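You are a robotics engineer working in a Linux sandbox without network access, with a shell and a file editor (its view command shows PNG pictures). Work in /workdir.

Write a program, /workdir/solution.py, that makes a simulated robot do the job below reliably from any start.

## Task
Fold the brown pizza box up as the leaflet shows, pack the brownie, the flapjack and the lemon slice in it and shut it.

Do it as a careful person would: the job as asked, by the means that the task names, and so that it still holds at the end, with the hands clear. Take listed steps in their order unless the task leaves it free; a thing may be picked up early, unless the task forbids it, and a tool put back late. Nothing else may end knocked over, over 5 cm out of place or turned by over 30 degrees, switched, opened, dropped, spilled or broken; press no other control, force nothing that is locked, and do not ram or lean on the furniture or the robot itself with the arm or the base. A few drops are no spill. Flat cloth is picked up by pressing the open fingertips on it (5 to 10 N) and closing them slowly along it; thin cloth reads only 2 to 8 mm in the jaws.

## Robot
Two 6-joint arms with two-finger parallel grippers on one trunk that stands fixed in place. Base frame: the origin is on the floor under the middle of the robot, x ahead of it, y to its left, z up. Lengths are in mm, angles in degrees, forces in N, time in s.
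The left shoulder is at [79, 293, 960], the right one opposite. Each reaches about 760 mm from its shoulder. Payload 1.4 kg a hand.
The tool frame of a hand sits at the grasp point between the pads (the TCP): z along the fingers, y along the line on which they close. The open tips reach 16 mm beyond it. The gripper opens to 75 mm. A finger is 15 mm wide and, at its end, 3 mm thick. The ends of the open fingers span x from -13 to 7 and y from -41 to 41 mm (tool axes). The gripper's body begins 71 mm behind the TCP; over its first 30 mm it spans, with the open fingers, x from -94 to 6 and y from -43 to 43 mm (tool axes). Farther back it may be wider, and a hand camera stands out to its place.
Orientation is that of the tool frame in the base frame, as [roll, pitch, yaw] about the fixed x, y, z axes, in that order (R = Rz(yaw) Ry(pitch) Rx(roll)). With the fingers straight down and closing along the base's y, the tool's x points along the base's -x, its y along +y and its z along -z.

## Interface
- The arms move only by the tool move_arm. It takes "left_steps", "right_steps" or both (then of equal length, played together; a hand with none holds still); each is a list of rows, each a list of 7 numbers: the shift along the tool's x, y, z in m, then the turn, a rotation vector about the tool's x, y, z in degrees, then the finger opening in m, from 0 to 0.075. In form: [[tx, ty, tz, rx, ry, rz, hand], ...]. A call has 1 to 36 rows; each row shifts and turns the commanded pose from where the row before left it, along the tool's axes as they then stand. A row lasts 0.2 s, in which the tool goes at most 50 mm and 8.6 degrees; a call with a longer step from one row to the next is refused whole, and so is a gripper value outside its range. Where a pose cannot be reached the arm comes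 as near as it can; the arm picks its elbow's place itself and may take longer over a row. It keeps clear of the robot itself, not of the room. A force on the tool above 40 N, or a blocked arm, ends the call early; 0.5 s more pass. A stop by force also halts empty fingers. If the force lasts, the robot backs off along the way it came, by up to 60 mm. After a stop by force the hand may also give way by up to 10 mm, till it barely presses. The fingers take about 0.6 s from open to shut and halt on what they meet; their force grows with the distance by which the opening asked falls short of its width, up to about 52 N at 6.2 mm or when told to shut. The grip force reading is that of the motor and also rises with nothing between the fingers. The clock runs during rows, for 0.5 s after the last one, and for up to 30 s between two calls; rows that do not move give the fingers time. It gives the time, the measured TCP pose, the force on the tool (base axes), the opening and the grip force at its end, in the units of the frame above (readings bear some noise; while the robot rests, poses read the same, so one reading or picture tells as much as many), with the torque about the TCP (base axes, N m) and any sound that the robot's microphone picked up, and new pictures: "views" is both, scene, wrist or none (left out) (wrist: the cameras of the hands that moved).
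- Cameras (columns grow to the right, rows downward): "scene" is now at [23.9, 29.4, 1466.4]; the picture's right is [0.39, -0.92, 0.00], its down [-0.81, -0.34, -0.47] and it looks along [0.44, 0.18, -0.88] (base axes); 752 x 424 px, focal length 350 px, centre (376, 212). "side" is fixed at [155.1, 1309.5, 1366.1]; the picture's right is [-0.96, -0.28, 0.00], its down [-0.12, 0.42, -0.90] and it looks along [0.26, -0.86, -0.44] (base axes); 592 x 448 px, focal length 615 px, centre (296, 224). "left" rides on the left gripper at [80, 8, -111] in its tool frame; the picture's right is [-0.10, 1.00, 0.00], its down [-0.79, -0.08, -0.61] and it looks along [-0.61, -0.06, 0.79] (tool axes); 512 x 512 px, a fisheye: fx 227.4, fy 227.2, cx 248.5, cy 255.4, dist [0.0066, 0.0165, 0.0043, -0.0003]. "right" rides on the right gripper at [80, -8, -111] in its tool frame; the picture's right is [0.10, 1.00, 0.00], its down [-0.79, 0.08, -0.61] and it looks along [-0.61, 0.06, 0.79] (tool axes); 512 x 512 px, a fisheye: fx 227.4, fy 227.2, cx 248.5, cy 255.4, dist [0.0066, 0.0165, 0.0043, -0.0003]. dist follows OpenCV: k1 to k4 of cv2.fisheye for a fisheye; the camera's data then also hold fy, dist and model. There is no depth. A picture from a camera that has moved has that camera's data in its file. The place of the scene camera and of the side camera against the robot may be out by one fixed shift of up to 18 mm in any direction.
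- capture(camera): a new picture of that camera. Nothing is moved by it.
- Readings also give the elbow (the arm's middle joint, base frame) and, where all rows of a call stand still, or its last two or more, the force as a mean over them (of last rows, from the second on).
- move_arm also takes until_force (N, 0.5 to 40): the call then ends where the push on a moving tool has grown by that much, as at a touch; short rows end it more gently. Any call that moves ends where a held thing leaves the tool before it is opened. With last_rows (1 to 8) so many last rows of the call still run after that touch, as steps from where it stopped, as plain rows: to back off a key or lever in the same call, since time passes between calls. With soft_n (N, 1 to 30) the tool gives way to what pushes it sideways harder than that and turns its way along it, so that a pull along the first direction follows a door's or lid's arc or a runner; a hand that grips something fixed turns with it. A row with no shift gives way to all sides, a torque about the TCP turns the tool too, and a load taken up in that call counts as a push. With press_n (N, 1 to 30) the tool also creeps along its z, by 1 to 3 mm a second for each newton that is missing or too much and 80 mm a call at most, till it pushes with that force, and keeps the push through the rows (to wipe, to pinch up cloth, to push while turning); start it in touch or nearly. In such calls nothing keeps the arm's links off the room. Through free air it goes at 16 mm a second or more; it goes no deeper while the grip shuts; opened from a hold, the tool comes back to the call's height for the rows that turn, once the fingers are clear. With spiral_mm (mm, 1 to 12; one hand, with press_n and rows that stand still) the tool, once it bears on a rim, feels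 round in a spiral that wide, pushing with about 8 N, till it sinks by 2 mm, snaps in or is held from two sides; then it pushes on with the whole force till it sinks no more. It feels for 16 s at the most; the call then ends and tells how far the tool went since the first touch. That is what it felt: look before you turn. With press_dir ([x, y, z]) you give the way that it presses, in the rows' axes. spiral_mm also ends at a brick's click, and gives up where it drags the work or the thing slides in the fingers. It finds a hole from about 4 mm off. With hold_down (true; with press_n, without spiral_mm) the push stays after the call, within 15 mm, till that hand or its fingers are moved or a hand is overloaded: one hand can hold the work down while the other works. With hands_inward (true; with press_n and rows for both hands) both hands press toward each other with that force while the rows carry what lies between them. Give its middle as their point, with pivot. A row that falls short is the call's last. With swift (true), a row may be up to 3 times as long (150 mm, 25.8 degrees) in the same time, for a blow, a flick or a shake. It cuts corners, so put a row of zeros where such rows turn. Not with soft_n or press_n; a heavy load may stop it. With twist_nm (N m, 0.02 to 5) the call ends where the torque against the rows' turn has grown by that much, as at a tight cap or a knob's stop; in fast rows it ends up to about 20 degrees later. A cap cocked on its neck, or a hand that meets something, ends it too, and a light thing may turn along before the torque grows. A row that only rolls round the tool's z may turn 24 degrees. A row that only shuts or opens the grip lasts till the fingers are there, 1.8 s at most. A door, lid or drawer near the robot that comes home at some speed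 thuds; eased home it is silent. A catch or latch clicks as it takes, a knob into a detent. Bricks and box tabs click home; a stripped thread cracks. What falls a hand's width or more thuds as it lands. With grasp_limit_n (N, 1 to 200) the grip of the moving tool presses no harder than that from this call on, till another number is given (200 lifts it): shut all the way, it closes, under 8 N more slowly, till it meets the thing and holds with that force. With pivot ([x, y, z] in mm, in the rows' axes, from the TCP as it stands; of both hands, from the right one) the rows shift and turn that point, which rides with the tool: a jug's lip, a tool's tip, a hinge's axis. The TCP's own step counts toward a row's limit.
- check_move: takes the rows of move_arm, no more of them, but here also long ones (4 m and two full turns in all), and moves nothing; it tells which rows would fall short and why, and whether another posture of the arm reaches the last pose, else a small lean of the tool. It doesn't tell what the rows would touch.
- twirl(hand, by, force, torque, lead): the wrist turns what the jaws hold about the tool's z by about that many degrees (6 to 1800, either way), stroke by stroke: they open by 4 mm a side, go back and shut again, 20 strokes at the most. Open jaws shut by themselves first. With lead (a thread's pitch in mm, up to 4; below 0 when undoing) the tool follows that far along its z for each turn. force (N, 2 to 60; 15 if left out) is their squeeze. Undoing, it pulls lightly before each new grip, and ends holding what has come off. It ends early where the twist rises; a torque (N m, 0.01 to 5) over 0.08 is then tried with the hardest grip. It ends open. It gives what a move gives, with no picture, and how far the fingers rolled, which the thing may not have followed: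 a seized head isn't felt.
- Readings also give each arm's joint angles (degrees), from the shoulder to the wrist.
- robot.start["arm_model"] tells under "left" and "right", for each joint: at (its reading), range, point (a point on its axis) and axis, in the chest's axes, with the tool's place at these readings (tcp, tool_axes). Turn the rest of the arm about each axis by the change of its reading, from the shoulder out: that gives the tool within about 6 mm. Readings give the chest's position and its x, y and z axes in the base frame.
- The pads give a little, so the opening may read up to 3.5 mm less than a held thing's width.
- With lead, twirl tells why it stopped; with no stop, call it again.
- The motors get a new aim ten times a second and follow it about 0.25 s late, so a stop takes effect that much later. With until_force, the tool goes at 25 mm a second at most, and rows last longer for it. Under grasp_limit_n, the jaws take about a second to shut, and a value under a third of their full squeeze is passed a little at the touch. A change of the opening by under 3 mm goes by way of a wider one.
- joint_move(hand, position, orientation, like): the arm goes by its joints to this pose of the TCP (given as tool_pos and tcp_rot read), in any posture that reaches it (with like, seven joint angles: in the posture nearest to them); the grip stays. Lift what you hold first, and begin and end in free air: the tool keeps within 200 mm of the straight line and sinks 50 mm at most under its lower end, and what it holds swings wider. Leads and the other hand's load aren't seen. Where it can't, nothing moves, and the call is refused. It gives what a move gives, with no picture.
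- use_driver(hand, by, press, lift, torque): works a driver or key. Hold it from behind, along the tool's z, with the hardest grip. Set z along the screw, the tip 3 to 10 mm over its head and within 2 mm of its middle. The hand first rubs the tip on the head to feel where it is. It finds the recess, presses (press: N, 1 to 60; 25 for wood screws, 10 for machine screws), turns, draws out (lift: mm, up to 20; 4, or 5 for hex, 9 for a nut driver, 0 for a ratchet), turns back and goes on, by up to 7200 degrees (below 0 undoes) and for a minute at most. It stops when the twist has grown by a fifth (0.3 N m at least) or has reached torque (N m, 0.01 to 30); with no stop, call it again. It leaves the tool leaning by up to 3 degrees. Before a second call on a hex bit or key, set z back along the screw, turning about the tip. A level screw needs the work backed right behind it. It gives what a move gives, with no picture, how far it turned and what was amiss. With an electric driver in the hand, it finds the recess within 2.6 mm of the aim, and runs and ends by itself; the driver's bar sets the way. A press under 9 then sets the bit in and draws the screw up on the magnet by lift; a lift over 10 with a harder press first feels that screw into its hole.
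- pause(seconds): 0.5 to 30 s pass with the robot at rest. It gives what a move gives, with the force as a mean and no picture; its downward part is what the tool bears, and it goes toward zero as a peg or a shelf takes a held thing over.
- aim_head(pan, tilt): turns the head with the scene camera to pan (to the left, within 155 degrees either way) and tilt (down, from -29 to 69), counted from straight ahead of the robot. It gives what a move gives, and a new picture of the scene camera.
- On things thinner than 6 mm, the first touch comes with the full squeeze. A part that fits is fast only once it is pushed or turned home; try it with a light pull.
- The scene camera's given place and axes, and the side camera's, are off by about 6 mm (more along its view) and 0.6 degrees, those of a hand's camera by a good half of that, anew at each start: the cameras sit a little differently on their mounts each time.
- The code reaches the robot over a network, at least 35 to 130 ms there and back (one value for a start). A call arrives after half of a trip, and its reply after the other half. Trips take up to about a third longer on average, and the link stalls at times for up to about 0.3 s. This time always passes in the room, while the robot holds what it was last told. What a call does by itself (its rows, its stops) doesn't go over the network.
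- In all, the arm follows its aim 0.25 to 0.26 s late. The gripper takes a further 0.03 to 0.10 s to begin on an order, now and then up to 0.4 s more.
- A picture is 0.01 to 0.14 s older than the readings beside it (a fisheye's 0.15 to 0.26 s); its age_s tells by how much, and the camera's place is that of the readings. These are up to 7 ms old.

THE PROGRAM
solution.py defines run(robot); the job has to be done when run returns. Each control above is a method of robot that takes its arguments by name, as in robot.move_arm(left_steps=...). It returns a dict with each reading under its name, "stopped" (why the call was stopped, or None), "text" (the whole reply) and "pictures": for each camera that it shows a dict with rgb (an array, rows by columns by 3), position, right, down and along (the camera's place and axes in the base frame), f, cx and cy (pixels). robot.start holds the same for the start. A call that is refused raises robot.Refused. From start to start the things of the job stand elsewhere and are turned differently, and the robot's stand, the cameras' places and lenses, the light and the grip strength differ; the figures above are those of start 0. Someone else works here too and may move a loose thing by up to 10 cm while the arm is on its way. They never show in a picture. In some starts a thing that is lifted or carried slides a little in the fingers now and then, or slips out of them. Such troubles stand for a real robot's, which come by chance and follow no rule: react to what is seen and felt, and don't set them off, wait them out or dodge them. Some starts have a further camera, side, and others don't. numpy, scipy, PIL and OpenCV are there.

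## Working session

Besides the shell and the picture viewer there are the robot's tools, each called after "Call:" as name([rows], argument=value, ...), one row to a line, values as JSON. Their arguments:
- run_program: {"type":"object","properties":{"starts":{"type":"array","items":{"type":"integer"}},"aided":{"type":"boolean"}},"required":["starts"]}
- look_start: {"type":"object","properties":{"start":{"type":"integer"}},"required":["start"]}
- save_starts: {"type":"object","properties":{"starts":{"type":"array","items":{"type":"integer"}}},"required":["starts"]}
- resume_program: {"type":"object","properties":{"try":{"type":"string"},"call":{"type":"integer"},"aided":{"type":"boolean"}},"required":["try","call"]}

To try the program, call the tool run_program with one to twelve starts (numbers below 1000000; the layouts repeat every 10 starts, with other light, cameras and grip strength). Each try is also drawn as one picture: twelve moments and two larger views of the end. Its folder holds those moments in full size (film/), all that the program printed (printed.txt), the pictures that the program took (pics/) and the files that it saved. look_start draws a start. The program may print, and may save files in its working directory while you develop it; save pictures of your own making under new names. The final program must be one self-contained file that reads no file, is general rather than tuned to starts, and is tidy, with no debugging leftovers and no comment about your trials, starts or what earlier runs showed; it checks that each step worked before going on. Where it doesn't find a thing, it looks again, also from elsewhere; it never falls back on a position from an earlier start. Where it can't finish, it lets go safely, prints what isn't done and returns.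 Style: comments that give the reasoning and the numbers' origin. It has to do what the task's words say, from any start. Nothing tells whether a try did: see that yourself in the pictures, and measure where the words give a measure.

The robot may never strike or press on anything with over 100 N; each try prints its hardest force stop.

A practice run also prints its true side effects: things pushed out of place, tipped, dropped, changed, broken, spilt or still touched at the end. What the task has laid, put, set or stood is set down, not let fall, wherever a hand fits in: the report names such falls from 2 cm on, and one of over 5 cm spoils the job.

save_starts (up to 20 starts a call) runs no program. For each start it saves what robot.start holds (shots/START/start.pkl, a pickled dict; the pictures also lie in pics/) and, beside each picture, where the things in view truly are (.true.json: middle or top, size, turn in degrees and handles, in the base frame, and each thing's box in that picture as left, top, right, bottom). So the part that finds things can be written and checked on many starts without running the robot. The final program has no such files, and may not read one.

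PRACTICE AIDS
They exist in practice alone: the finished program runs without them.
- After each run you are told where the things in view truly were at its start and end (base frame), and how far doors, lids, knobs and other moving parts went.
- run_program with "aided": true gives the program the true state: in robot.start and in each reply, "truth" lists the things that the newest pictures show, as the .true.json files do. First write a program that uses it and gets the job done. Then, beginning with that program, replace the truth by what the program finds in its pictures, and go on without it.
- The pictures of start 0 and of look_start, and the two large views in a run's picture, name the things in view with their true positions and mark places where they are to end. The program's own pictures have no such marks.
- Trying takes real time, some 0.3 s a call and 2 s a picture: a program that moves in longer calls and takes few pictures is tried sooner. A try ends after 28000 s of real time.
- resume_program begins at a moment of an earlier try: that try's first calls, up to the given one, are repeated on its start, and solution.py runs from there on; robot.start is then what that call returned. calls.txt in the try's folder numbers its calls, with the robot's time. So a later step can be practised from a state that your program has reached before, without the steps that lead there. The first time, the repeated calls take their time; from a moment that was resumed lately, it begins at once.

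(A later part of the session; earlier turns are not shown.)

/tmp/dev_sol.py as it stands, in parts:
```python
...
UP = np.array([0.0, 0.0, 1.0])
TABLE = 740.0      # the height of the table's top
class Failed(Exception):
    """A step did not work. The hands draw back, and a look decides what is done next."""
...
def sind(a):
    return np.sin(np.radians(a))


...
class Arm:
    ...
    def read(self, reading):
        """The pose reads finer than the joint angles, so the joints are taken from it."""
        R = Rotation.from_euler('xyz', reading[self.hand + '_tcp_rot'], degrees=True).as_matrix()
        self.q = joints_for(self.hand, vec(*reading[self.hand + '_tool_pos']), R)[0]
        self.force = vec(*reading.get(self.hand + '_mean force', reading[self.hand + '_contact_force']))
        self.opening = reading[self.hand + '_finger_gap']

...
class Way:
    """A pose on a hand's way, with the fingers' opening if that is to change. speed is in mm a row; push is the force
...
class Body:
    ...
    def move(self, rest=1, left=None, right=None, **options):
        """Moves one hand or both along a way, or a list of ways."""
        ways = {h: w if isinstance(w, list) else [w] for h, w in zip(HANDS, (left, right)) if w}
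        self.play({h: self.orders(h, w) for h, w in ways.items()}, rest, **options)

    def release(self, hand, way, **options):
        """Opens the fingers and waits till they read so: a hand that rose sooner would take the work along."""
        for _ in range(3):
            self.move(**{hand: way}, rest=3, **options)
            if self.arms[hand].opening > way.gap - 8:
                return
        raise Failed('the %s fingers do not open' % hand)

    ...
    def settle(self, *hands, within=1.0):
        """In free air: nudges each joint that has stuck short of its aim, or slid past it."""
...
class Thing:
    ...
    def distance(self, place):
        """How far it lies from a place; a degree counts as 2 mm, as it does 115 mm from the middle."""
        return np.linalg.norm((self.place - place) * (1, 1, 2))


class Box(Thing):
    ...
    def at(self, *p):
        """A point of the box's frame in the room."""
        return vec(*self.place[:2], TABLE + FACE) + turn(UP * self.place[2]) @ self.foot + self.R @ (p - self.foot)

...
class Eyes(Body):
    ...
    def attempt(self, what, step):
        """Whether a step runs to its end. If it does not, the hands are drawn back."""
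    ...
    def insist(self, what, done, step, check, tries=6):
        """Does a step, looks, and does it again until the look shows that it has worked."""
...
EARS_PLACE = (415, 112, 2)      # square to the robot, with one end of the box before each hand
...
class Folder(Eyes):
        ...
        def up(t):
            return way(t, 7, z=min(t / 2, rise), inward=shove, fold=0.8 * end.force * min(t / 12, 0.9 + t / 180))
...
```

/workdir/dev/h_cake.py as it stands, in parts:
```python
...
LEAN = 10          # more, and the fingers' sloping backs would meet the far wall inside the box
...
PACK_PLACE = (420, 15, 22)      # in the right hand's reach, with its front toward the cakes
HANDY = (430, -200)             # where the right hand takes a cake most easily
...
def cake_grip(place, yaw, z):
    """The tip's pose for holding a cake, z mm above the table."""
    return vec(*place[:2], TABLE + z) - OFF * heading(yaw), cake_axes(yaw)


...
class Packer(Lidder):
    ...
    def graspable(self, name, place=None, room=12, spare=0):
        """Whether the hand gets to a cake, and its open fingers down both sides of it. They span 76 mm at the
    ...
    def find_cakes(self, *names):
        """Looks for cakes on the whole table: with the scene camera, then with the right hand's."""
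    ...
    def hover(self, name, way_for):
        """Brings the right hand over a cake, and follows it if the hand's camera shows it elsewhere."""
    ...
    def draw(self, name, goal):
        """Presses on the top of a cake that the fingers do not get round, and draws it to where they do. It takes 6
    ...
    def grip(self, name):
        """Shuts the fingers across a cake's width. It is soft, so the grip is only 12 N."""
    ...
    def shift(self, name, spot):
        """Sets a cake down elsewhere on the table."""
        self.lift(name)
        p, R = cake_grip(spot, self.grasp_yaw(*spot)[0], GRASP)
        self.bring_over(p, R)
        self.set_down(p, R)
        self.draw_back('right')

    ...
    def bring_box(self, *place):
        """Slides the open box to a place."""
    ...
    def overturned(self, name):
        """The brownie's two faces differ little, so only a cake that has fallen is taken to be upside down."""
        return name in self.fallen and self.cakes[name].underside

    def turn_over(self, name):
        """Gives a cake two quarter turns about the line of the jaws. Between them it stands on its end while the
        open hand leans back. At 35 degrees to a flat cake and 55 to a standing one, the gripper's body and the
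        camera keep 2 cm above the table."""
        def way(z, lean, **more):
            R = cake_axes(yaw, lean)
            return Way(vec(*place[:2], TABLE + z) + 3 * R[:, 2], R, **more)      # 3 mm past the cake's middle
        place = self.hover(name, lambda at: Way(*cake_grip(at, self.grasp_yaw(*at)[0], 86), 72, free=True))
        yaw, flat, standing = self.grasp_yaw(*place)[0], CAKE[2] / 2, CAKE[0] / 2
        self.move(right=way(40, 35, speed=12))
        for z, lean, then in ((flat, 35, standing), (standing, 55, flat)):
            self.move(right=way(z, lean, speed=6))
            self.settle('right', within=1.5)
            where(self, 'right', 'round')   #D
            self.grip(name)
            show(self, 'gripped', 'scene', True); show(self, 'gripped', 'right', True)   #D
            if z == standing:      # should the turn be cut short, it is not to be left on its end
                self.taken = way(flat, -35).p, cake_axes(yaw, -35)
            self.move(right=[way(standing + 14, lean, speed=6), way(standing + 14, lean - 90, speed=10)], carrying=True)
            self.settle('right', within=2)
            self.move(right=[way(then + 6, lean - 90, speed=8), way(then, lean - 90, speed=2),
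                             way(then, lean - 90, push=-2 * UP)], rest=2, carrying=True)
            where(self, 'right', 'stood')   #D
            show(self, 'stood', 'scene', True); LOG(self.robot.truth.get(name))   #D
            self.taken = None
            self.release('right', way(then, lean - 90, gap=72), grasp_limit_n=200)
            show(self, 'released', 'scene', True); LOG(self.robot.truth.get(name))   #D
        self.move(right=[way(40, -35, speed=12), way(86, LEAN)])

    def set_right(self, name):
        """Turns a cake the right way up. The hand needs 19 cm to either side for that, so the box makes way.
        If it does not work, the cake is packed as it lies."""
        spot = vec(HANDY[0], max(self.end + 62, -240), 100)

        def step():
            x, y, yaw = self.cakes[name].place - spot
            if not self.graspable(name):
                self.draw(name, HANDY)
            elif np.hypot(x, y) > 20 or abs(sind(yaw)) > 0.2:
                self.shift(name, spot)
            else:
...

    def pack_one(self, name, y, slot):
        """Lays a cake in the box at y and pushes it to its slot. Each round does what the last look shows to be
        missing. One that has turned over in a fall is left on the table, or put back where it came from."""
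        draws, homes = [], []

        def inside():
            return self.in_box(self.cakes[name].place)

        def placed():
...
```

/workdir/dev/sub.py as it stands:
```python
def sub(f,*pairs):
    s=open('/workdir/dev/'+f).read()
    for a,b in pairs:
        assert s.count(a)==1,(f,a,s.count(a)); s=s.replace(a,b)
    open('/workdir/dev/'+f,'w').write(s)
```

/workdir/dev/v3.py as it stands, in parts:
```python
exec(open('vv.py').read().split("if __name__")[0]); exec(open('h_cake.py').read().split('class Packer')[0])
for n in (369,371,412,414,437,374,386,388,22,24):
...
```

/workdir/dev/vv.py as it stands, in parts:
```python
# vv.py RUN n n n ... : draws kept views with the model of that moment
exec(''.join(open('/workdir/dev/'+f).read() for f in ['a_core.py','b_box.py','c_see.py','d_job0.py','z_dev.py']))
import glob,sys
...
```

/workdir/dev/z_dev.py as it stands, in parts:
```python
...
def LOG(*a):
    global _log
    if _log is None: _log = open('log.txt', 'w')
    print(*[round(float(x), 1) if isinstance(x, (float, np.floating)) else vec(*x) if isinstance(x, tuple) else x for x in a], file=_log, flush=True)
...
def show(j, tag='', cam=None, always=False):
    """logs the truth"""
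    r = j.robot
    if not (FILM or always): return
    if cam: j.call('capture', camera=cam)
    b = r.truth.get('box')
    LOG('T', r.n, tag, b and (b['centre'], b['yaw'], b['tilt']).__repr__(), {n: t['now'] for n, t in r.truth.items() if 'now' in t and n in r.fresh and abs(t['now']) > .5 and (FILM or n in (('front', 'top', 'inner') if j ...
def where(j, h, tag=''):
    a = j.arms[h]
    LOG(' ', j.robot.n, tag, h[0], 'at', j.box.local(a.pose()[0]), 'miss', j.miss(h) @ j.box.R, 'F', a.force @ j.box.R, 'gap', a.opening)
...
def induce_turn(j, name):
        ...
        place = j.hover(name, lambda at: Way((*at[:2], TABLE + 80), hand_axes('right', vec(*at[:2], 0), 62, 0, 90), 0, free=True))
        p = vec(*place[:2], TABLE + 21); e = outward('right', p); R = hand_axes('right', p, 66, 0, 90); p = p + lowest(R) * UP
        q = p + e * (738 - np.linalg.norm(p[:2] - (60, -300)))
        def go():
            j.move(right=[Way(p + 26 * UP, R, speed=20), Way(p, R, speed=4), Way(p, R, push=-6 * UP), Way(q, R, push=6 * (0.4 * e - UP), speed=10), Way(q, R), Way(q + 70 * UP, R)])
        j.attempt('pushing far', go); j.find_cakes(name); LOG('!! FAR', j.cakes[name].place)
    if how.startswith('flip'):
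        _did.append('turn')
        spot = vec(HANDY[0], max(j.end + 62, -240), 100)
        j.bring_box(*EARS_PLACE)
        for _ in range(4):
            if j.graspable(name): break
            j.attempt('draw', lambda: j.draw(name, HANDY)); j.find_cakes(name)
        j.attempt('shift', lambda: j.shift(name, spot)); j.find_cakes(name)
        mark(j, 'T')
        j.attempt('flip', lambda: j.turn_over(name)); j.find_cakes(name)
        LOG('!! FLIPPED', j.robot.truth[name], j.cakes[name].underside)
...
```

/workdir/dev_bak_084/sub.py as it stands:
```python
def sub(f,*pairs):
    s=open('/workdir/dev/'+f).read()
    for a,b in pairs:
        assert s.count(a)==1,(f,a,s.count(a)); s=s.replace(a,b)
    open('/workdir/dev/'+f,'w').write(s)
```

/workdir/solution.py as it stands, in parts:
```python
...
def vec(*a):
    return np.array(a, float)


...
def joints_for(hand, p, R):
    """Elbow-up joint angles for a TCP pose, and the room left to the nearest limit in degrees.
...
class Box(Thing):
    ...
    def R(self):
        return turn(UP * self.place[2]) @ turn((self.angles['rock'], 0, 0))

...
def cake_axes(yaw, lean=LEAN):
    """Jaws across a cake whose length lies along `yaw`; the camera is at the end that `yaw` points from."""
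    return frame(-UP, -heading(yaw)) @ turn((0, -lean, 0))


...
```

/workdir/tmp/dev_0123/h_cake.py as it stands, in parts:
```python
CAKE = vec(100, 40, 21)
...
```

```bash
cd /workdir; grep -n "def hull" -A22 dev/plan.py; cat > /tmp/rt.py <<'E'
import importlib.util, numpy as np
spec=importlib.util.spec_from_file_location('S','solution.py'); S=importlib.util.module_from_spec(spec); spec.loader.exec_module(S)
def room(p,R): return S.joints_for('right',p-R@S.TIP,R)[1]
for y in (-195,-215,-240):
  for sense in (0,180):
    print('y',y,'sense',sense)
    for x in (380,410,440,470,500):
        print('  ',x,[round(min(room(S.vec(x,y,740+z),S.cake_axes(yaw+sense,l)) for z,l in ((10,35),(50,55),(50,-55),(64,55),(64,-55),(10,-35),(86,10),(5,10)))) for yaw in range(70,131,5)])
E
python3 /tmp/rt.py
```

```text
4:def hull(g):
5-    P=[]
6-    for s in (-1,1):
7-        P+=[(7,s*(g/2+22),-72,0),(-50,s*(g/2+15),-50,0),(-92,s*(g/2+15),-72,0),(6,s*42,-85,0),(-94,s*42,-85,0),(-44,s*42,-85,0),(6,s*42,-105,0),(-94,s*42,-105,0),(7,s*(g/2+12),-36,0),(-25,s*(g/2+9),-25,0)]
8-    P+=[(86,0,-133,18),(50,0,-135,8),(15,0,-135,8),(-44,0,-135,30),(-44,0,-165,30),(-44,0,-195,32),(-80,0,-115,15)]
9-    return np.array(P,float)
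10-def balls(hand,p,R,g=3):
11-    q,room=joints_for(hand,p-R@TIP,R)
12-    P,A,_,_=links(hand,q); H=hull(g)
13-    out=[np.c_[p+H[:,:3]@R.T,H[:,3]]]
14-    d=unit(P[4]-P[3]); o=np.cross(A[3],d); 
15-    o=-o if o@unit(P[3]-P[2])<0 else o
16-    e=[(*(P[4]+o*60),38),(*P[3],42)]
17-    for t in np.linspace(0,1,7): e.append((*(P[2]+(P[3]-P[2])*t+(0,0,45*(1-t))),42))
18-    for t in np.linspace(0,1,7): e.append((*(P[1]+(P[2]-P[1])*t),45))
19-    return np.r_[out[0],np.array(e)],room,q
20-def to_box(B,box,skip=()):
21-    best=(1e9,'')
22-    for n,(R,t) in panel_poses(box.angles).items():
23-        if n in skip: continue
24-        L=(box.local(B[:,:3])-t)@R; line=PANELS[n][3]
25-        d=(np.linalg.norm(L-np.clip(L,line.min(0),line.max(0)),axis=1)-B[:,3]-1.5).min()
26-        best=min(best,(d,n))
y -195 sense 0
   380 [-20, -14, -9, -4, 1, 7, 6, -1, -7, -13, -18, -22, -26]
   410 [-33, -32, -18, -10, -3, 3, 7, 0, -7, -12, -18, -22, -26]
   440 [-33, -31, -29, -24, -10, -2, 6, 0, -7, -12, -18, -22, -26]
   470 [-49, -41, -33, -26, -24, -10, 1, 0, -6, -12, -18, -23, -34]
   500 [-66, -58, -49, -40, -29, -19, -9, 0, -6, -20, -29, -32, -34]
y -195 sense 180
   380 [-37, -34, -31, -27, -23, -19, -14, -8, -2, 4, 8, 3, -3]
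   410 [-36, -33, -29, -25, -21, -16, -11, -5, 2, 8, 1, -6, -12]
   440 [-34, -31, -27, -23, -18, -13, -8, -1, 6, 0, -9, -20, -29]
   470 [-38, -36, -34, -21, -16, -11, -5, 2, -1, -14, -24, -27, -35]
   500 [-40, -35, -33, -30, -27, -11, -2, -2, -18, -25, -36, -46, -55]
y -215 sense 0
   380 [-14, -9, -4, 1, 6, 8, 1, -5, -11, -16, -21, -25, -29]
   410 [-31, -18, -11, -5, 2, 8, 2, -5, -11, -16, -21, -25, -29]
   440 [-32, -30, -28, -12, -4, 4, 3, -4, -10, -16, -20, -25, -29]
   470 [-42, -34, -27, -25, -14, -2, 3, -4, -10, -15, -20, -25, -36]
   500 [-60, -51, -42, -32, -21, -18, 1, -3, -10, -27, -30, -33, -35]
y -215 sense 180
   380 [-36, -32, -29, -25, -21, -16, -11, -5, 1, 9, 5, 0, -5]
   410 [-34, -31, -27, -23, -18, -13, -7, -1, 6, 5, -2, -8, -15]
   440 [-33, -29, -25, -21, -16, -10, -4, 2, 4, -4, -12, -27, -30]
   470 [-37, -35, -23, -19, -14, -8, -2, 5, -5, -22, -26, -28, -37]
   500 [-36, -34, -32, -29, -15, -6, 1, -8, -20, -28, -38, -48, -57]
y -240 sense 0
   380 [-9, -4, 1, 6, 9, 2, -5, -11, -16, -21, -25, -29, -32]
   410 [-17, -11, -5, 1, 8, 3, -4, -10, -15, -20, -24, -28, -32]
   440 [-31, -27, -13, -5, 3, 4, -3, -9, -14, -19, -24, -28, -32]
   470 [-34, -28, -26, -16, -4, 5, -2, -8, -14, -19, -23, -30, -37]
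   500 [-52, -43, -33, -23, -19, -2, -1, -7, -16, -30, -32, -35, -37]
y -240 sense 180
   380 [-33, -30, -26, -22, -17, -12, -6, 0, 7, 7, 2, -3, -7]
   410 [-31, -28, -24, -19, -15, -9, -3, 4, 7, 1, -5, -11, -18]
   440 [-30, -26, -22, -17, -12, -6, 0, 7, 0, -8, -17, -30, -31]
   470 [-36, -25, -20, -16, -10, -4, 3, -1, -11, -25, -27, -31, -40]
   500 [-35, -33, -30, -17, -8, -2, -1, -19, -22, -32, -42, -51, -59]
```

```bash
cd /workdir; cat > /tmp/rt.py <<'E'
import importlib.util, numpy as np
spec=importlib.util.spec_from_file_location('S','solution.py'); S=importlib.util.module_from_spec(spec); spec.loader.exec_module(S)
def room(p,R): return S.joints_for('right',p-R@S.TIP,R)[1]
plans={'35/55':[(10,35,0),(50,-55,0),(64,-55,0),(50,55,0),(64,55,0),(10,-35,0)],
 '45/60':[(10,45,0),(50,-45,0),(64,-45,0),(50,60,0),(64,60,0),(10,-30,0)],
 '45/55':[(10,45,0),(50,-45,0),(64,-45,0),(50,55,0),(64,55,0),(10,-35,0)],
 '45/50':[(10,45,0),(50,-45,0),(64,-45,0),(50,52,0),(64,52,0),(10,-38,0)],
 'flip':[(10,45,0),(50,-45,0),(64,-45,0),(50,-45,180),(64,-45,180),(10,45,180)]}
for n,pl in plans.items():
  for y in (-195,-240):
    for sense in (0,180):
      out=[]
      for x in (340,370,400,430,460):
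        r={yaw:min(room(S.vec(x,y,740+z),S.cake_axes(yaw+sense+s,l)) for z,l,s in pl) for yaw in range(40,161,3)}
        b=max(r,key=r.get); out.append('%d: %d@%d(%d)'%(x,r[b],b,3*sum(v>6 for v in r.values())))
      print(n,y,sense,*out,sep='  ')
E
python3 /tmp/rt.py
```

```text
35/55  -195  0  340: 10@97(9)  370: 9@97(9)  400: 6@97(6)  430: 6@100(3)  460: 3@100(0)
35/55  -195  180  340: 9@124(9)  370: 9@121(6)  400: 7@115(6)  430: 7@112(3)  460: 4@109(0)
35/55  -240  0  340: 10@85(9)  370: 10@88(9)  400: 8@91(6)  430: 5@91(0)  460: 5@94(0)
35/55  -240  180  340: 11@118(12)  370: 9@115(9)  400: 8@109(6)  430: 7@106(3)  460: 5@103(0)
45/60  -195  0  340: 14@88(18)  370: 13@91(15)  400: 10@91(9)  430: 10@94(9)  460: 6@97(3)
45/60  -195  180  340: 14@133(21)  370: 13@127(12)  400: 11@121(12)  430: 9@118(9)  460: 5@112(0)
45/60  -240  0  340: 15@79(24)  370: 14@82(15)  400: 12@85(12)  430: 9@85(6)  460: 7@88(3)
45/60  -240  180  340: 15@124(21)  370: 13@121(18)  400: 12@115(12)  430: 10@112(9)  460: 7@109(3)
45/55  -195  0  340: 16@91(21)  370: 15@94(21)  400: 13@94(15)  430: 11@97(12)  460: 9@97(6)
45/55  -195  180  340: 16@130(24)  370: 16@124(18)  400: 13@121(15)  430: 11@115(12)  460: 10@112(6)
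45/55  -240  0  340: 17@82(27)  370: 15@85(21)  400: 13@85(15)  430: 12@88(9)  460: 10@91(9)
45/55  -240  180  340: 16@121(27)  370: 16@118(21)  400: 13@115(15)  430: 12@109(12)  460: 10@106(9)
45/50  -195  0  340: 17@94(24)  370: 16@94(21)  400: 13@97(15)  430: 13@97(12)  460: 9@100(6)
45/50  -195  180  340: 17@127(27)  370: 16@124(21)  400: 15@118(18)  430: 13@115(15)  460: 10@112(6)
45/50  -240  0  340: 17@82(30)  370: 17@85(21)  400: 15@88(18)  430: 12@88(12)  460: 11@91(9)
45/50  -240  180  340: 18@121(30)  370: 16@118(24)  400: 15@112(18)  430: 14@109(15)  460: 11@106(9)
flip  -195  0  340: 1@112(0)  370: 4@109(0)  400: 5@106(0)  430: 8@106(3)  460: 7@106(6)
flip  -195  180  340: 1@112(0)  370: 4@109(0)  400: 5@106(0)  430: 8@106(3)  460: 7@106(6)
flip  -240  0  340: 1@103(0)  370: 3@100(0)  400: 6@100(3)  430: 6@100(3)  460: 7@100(6)
flip  -240  180  340: 1@103(0)  370: 3@100(0)  400: 6@100(3)  430: 6@100(3)  460: 7@100(6)
```

```bash
cd /workdir/dev; PYTHONPATH=.:$PYTHONPATH python3 - <<'E'
from sub import sub
s=open('h_cake.py').read()
a=s.index("    def turn_over(self, name):"); b=s.index("    def pack_one(")
s=s[:a]+'''    def turn_over(self, name):
        """Gives a cake two quarter turns about the line of the jaws. Between them it stands on its end while the
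        open hand leans back. At these leans the gripper's body and the camera keep 2 cm above the table."""
        def way(z, lean, **more):
            R = cake_axes(place[2] % 180, lean)
            return Way(vec(*place[:2], TABLE + z) + 3 * R[:, 2], R, **more)      # 3 mm past the cake's middle
        place = self.hover(name, lambda at: Way(*cake_grip(at, at[2] % 180, 86), 72, free=True))
        flat, standing = CAKE[2] / 2, CAKE[0] / 2
        self.move(right=way(40, 45, speed=12))
        for z, lean, then in ((flat, 45, standing), (standing, 57, flat)):
            self.move(right=way(z, lean, speed=6))
            self.settle('right', within=1.5)
            where(self, 'right', 'round')   #D
            self.grip(name)
            show(self, 'gripped', 'scene', True); show(self, 'gripped', 'right', True)   #D
            down = way(then, lean - 90, speed=2)
            if then == flat:      # should the turn be cut short, the cake is not to be left on its end
                self.taken = down.p, down.R
            self.move(right=[way(standing + 14, lean, speed=6), way(standing + 14, lean - 90, speed=10)], carrying=True)
            self.settle('right', within=2)
            self.move(right=[way(then + 6, lean - 90, speed=8), down, way(then, lean - 90, push=-2 * UP)], rest=2, carrying=True)
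            where(self, 'right', 'stood')   #D
            show(self, 'stood', 'scene', True); LOG(self.robot.truth.get(name))   #D
            self.taken = None
            self.release('right', way(then, lean - 90, gap=72), grasp_limit_n=200)
            show(self, 'released', 'scene', True); LOG(self.robot.truth.get(name))   #D
        self.move(right=[way(40, lean - 90, speed=12), way(86, LEAN)])

    def turning_spot(self):
        """Near the table's corner, and at 75 degrees to the arm: there the wrist has room to lean both ways."""
        x, y = max(self.edge + 40, 375), max(self.end + 62, -240)
        return vec(x, y, 75 + np.degrees(np.arctan2(y + 300, x - 60)))

    def set_right(self, name):
        """Turns a cake the right way up. The leaning hand needs 15 cm beside it, so the box makes way. If it does
        not work, the cake is packed as it lies."""
        def step():
            x, y, yaw = self.cakes[name].place - self.turning_spot()
            if np.hypot(x, y) < 20 and abs(sind(yaw)) < sind(6):
                self.turn_over(name)
            elif self.graspable(name):
                self.shift(name, self.turning_spot())
            else:
                self.draw(name, HANDY)

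        def goes():
            self.insist('turning it', lambda: not self.overturned(name), step, lambda: self.find_cakes(name), 5)
        self.bring_box(*EARS_PLACE)
        if not self.attempt('the %s lies upside down' % name, goes):
            self.fallen = ()
        self.bring_box(*PACK_PLACE)

'''+s[b:]
open('h_cake.py','w').write(s)
sub('z_dev.py',("spot = vec(HANDY[0], max(j.end + 62, -240), 100)","spot = j.turning_spot()"))
sub('dry2',("S.vec(p[0]-12*R[0,0],p[1]-12*R[1,0],np.degrees(np.arctan2(R[1,0],R[0,0]))%180)","S.vec(p[0]-12*R[0,0],p[1]-12*R[1,0],np.degrees(np.arctan2(R[1,0],R[0,0]))%180)"))
E
../mkall;  time ./dry2 2>&1 | cut -c1-220 | grep -v "^left\|^apart\|^plate"
```

```text
!! FLIPPED 0 True
The box is folded, packed and shut.
0  f>330,-272 b>391,42 f>406,5 l~430,-200 l>374,-251 TURN TURN l>419,-26
!! FLIPPED 0 True
The box is folded, packed and shut.
1  b>391,42 f>406,5 l~430,-200 l>374,-251 TURN TURN l>419,-26
!! FLIPPED 0 True
packing the lemon slice: INDUCED drop (3, (-22, -42), 4)
!! packing the lemon slice INDUCED drop (3, (-22, -42), 4)
The box is folded, packed and shut.
2  f>391,42 b>406,5 l~430,-200 l>374,-251 TURN l>415,-32 l>374,-252 TURN l>419,-26
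!! FLIPPED 0 True
The box is folded, packed and shut.
3  f>391,42 l>406,5 b~430,-200 b>374,-251 TURN TURN b>419,-26
!! FLIPPED 0 True
The box is folded, packed and shut.
4  f>391,42 b>406,5 l~430,-200 l>374,-251 TURN TURN l>419,-26
!! FLIPPED 0 True
The box is folded, packed and shut.
5  f>345,-230 l~527,-180 f>391,42 l>406,5 b>375,-211 TURN TURN b>419,-26
!! FLIPPED 0 True
packing the lemon slice: INDUCED drop (3, (-22, -42), 4)
!! packing the lemon slice INDUCED drop (3, (-22, -42), 4)
The box is folded, packed and shut.
6  b>391,42 f>406,5 l~430,-200 l>374,-251 TURN l>415,-32 l>374,-252 TURN l>419,-26
!! FLIPPED 0 True
The box is folded, packed and shut.
7  b>273,-242 l>343,-242 l>391,42 b>406,5 f~430,-200 f>374,-251 TURN TURN f>419,-26
!! FLIPPED 0 True
The box is folded, packed and shut.
8  f~480,-170 f>320,-192 b>391,42 f>406,5 l~430,-200 l>374,-251 TURN TURN l>419,-26
!! FAR [ 704. -135.  -87.]
The box is folded, packed and shut.
9  b>325,-242 b>391,42 f~525,-170 f>406,5 l~525,-200 l>419,-26
right attempt:1083 get_ready:999 6 L8 [392. 120. 891.] [ 55.  52.  47.  62. 110.  47.]
phantom right attempt:1083 get_ready:999 -40 L0 [397. 103. 891.] [ 54.  52.  46.  65. 110.  48.]
right draw:2019 hover:1988 11 L0 [ 780. -170.  820.] [ 6. 74. 52. -8. 86. 88.]
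right attempt:1083 draw:2025 10 L0 [ 780. -170.  790.] [  6.  78.  51. -10.  86.  88.]
phantom right attempt:1083 draw:2025 -33 L0 [ 780. -170.  790.] [  6.  78.  51. -10.  86.  88.]
right attempt:1083 draw:2027 8 L0 [ 780. -170.  764.] [  6.  82.  48. -12.  86.  88.]
phantom right attempt:1083 draw:2027 -37 L0 [ 780. -170.  764.] [  6.  82.  48. -12.  86.  88.]
right attempt:1083 draw:2029 12 L0 [ 765. -171.  764.] [ 6. 78. 53. -8. 86. 88.]
table right attempt:1083 turn_over:2239 24 L8 [  86.    0. -133.   18.] [ 375. -238.  748.]
table right attempt:1083 turn_over:2249 18 L0 [-92. -15. -72.   0.] [ 375. -242.  748.]
table right turn_over:2253 release:297 18 L0 [-92. -15. -72.   0.] [ 375. -242.  748.]
right withdraw:1075 draw_back:1067 9 L8 [ 457. -177.  951.] [11. 31. 67. 79. 90. 84.]
right get_ready:996 park:915 8 L6 [ 236. -486.  990.] [-41.   3.  95.  80.  91. -34.]
right attempt:1083 place_blank:1310 12 L4 [372. 159. 901.] [ 64.  50.  53.  54. 102. -57.]
table right attempt:1083 go:2514 20 L9 [  6. -42. -85.   0.] [ 775. -117.  764.]
phantom right attempt:1083 go:2514 -43 L9 [ 775. -117.  764.] [ 10.  84.  47. -18.  86.  88.]
right attempt:1083 go:2514 7 L9 [ 775. -117.  764.] [ 10.  84.  47. -18.  86.  88.]
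real	0m46.129s
user	0m46.175s
sys	0m0.158s
```

```bash
cd /workdir/dev; PYTHONPATH=.:$PYTHONPATH python3 - <<'E'
from sub import sub
sub('h_cake.py',
("""        place = self.hover(name, lambda at: Way(*cake_grip(at, at[2] % 180, 86), 72, free=True))
        flat, standing = CAKE[2] / 2, CAKE[0] / 2
""","""        was, flat, standing = self.cakes[name], CAKE[2] / 2, CAKE[0] / 2
        place = self.hover(name, lambda at: Way(*cake_grip(at, at[2] % 180, 86), 72, free=True))
        if was.distance(place) > 25:
            raise Failed('the %s has been moved' % name)
"""))
E
../mkall; ./dry2 0 2>&1 | head -4
```

```text
!! FLIPPED 0 True
The box is folded, packed and shut.
0  f>330,-272 b>391,42 f>406,5 l~430,-200 l>374,-251 TURN TURN l>419,-26
right attempt:1083 get_ready:999 6 L0 [397. 103. 891.] [ 54.  52.  46.  65. 110.  48.]
```

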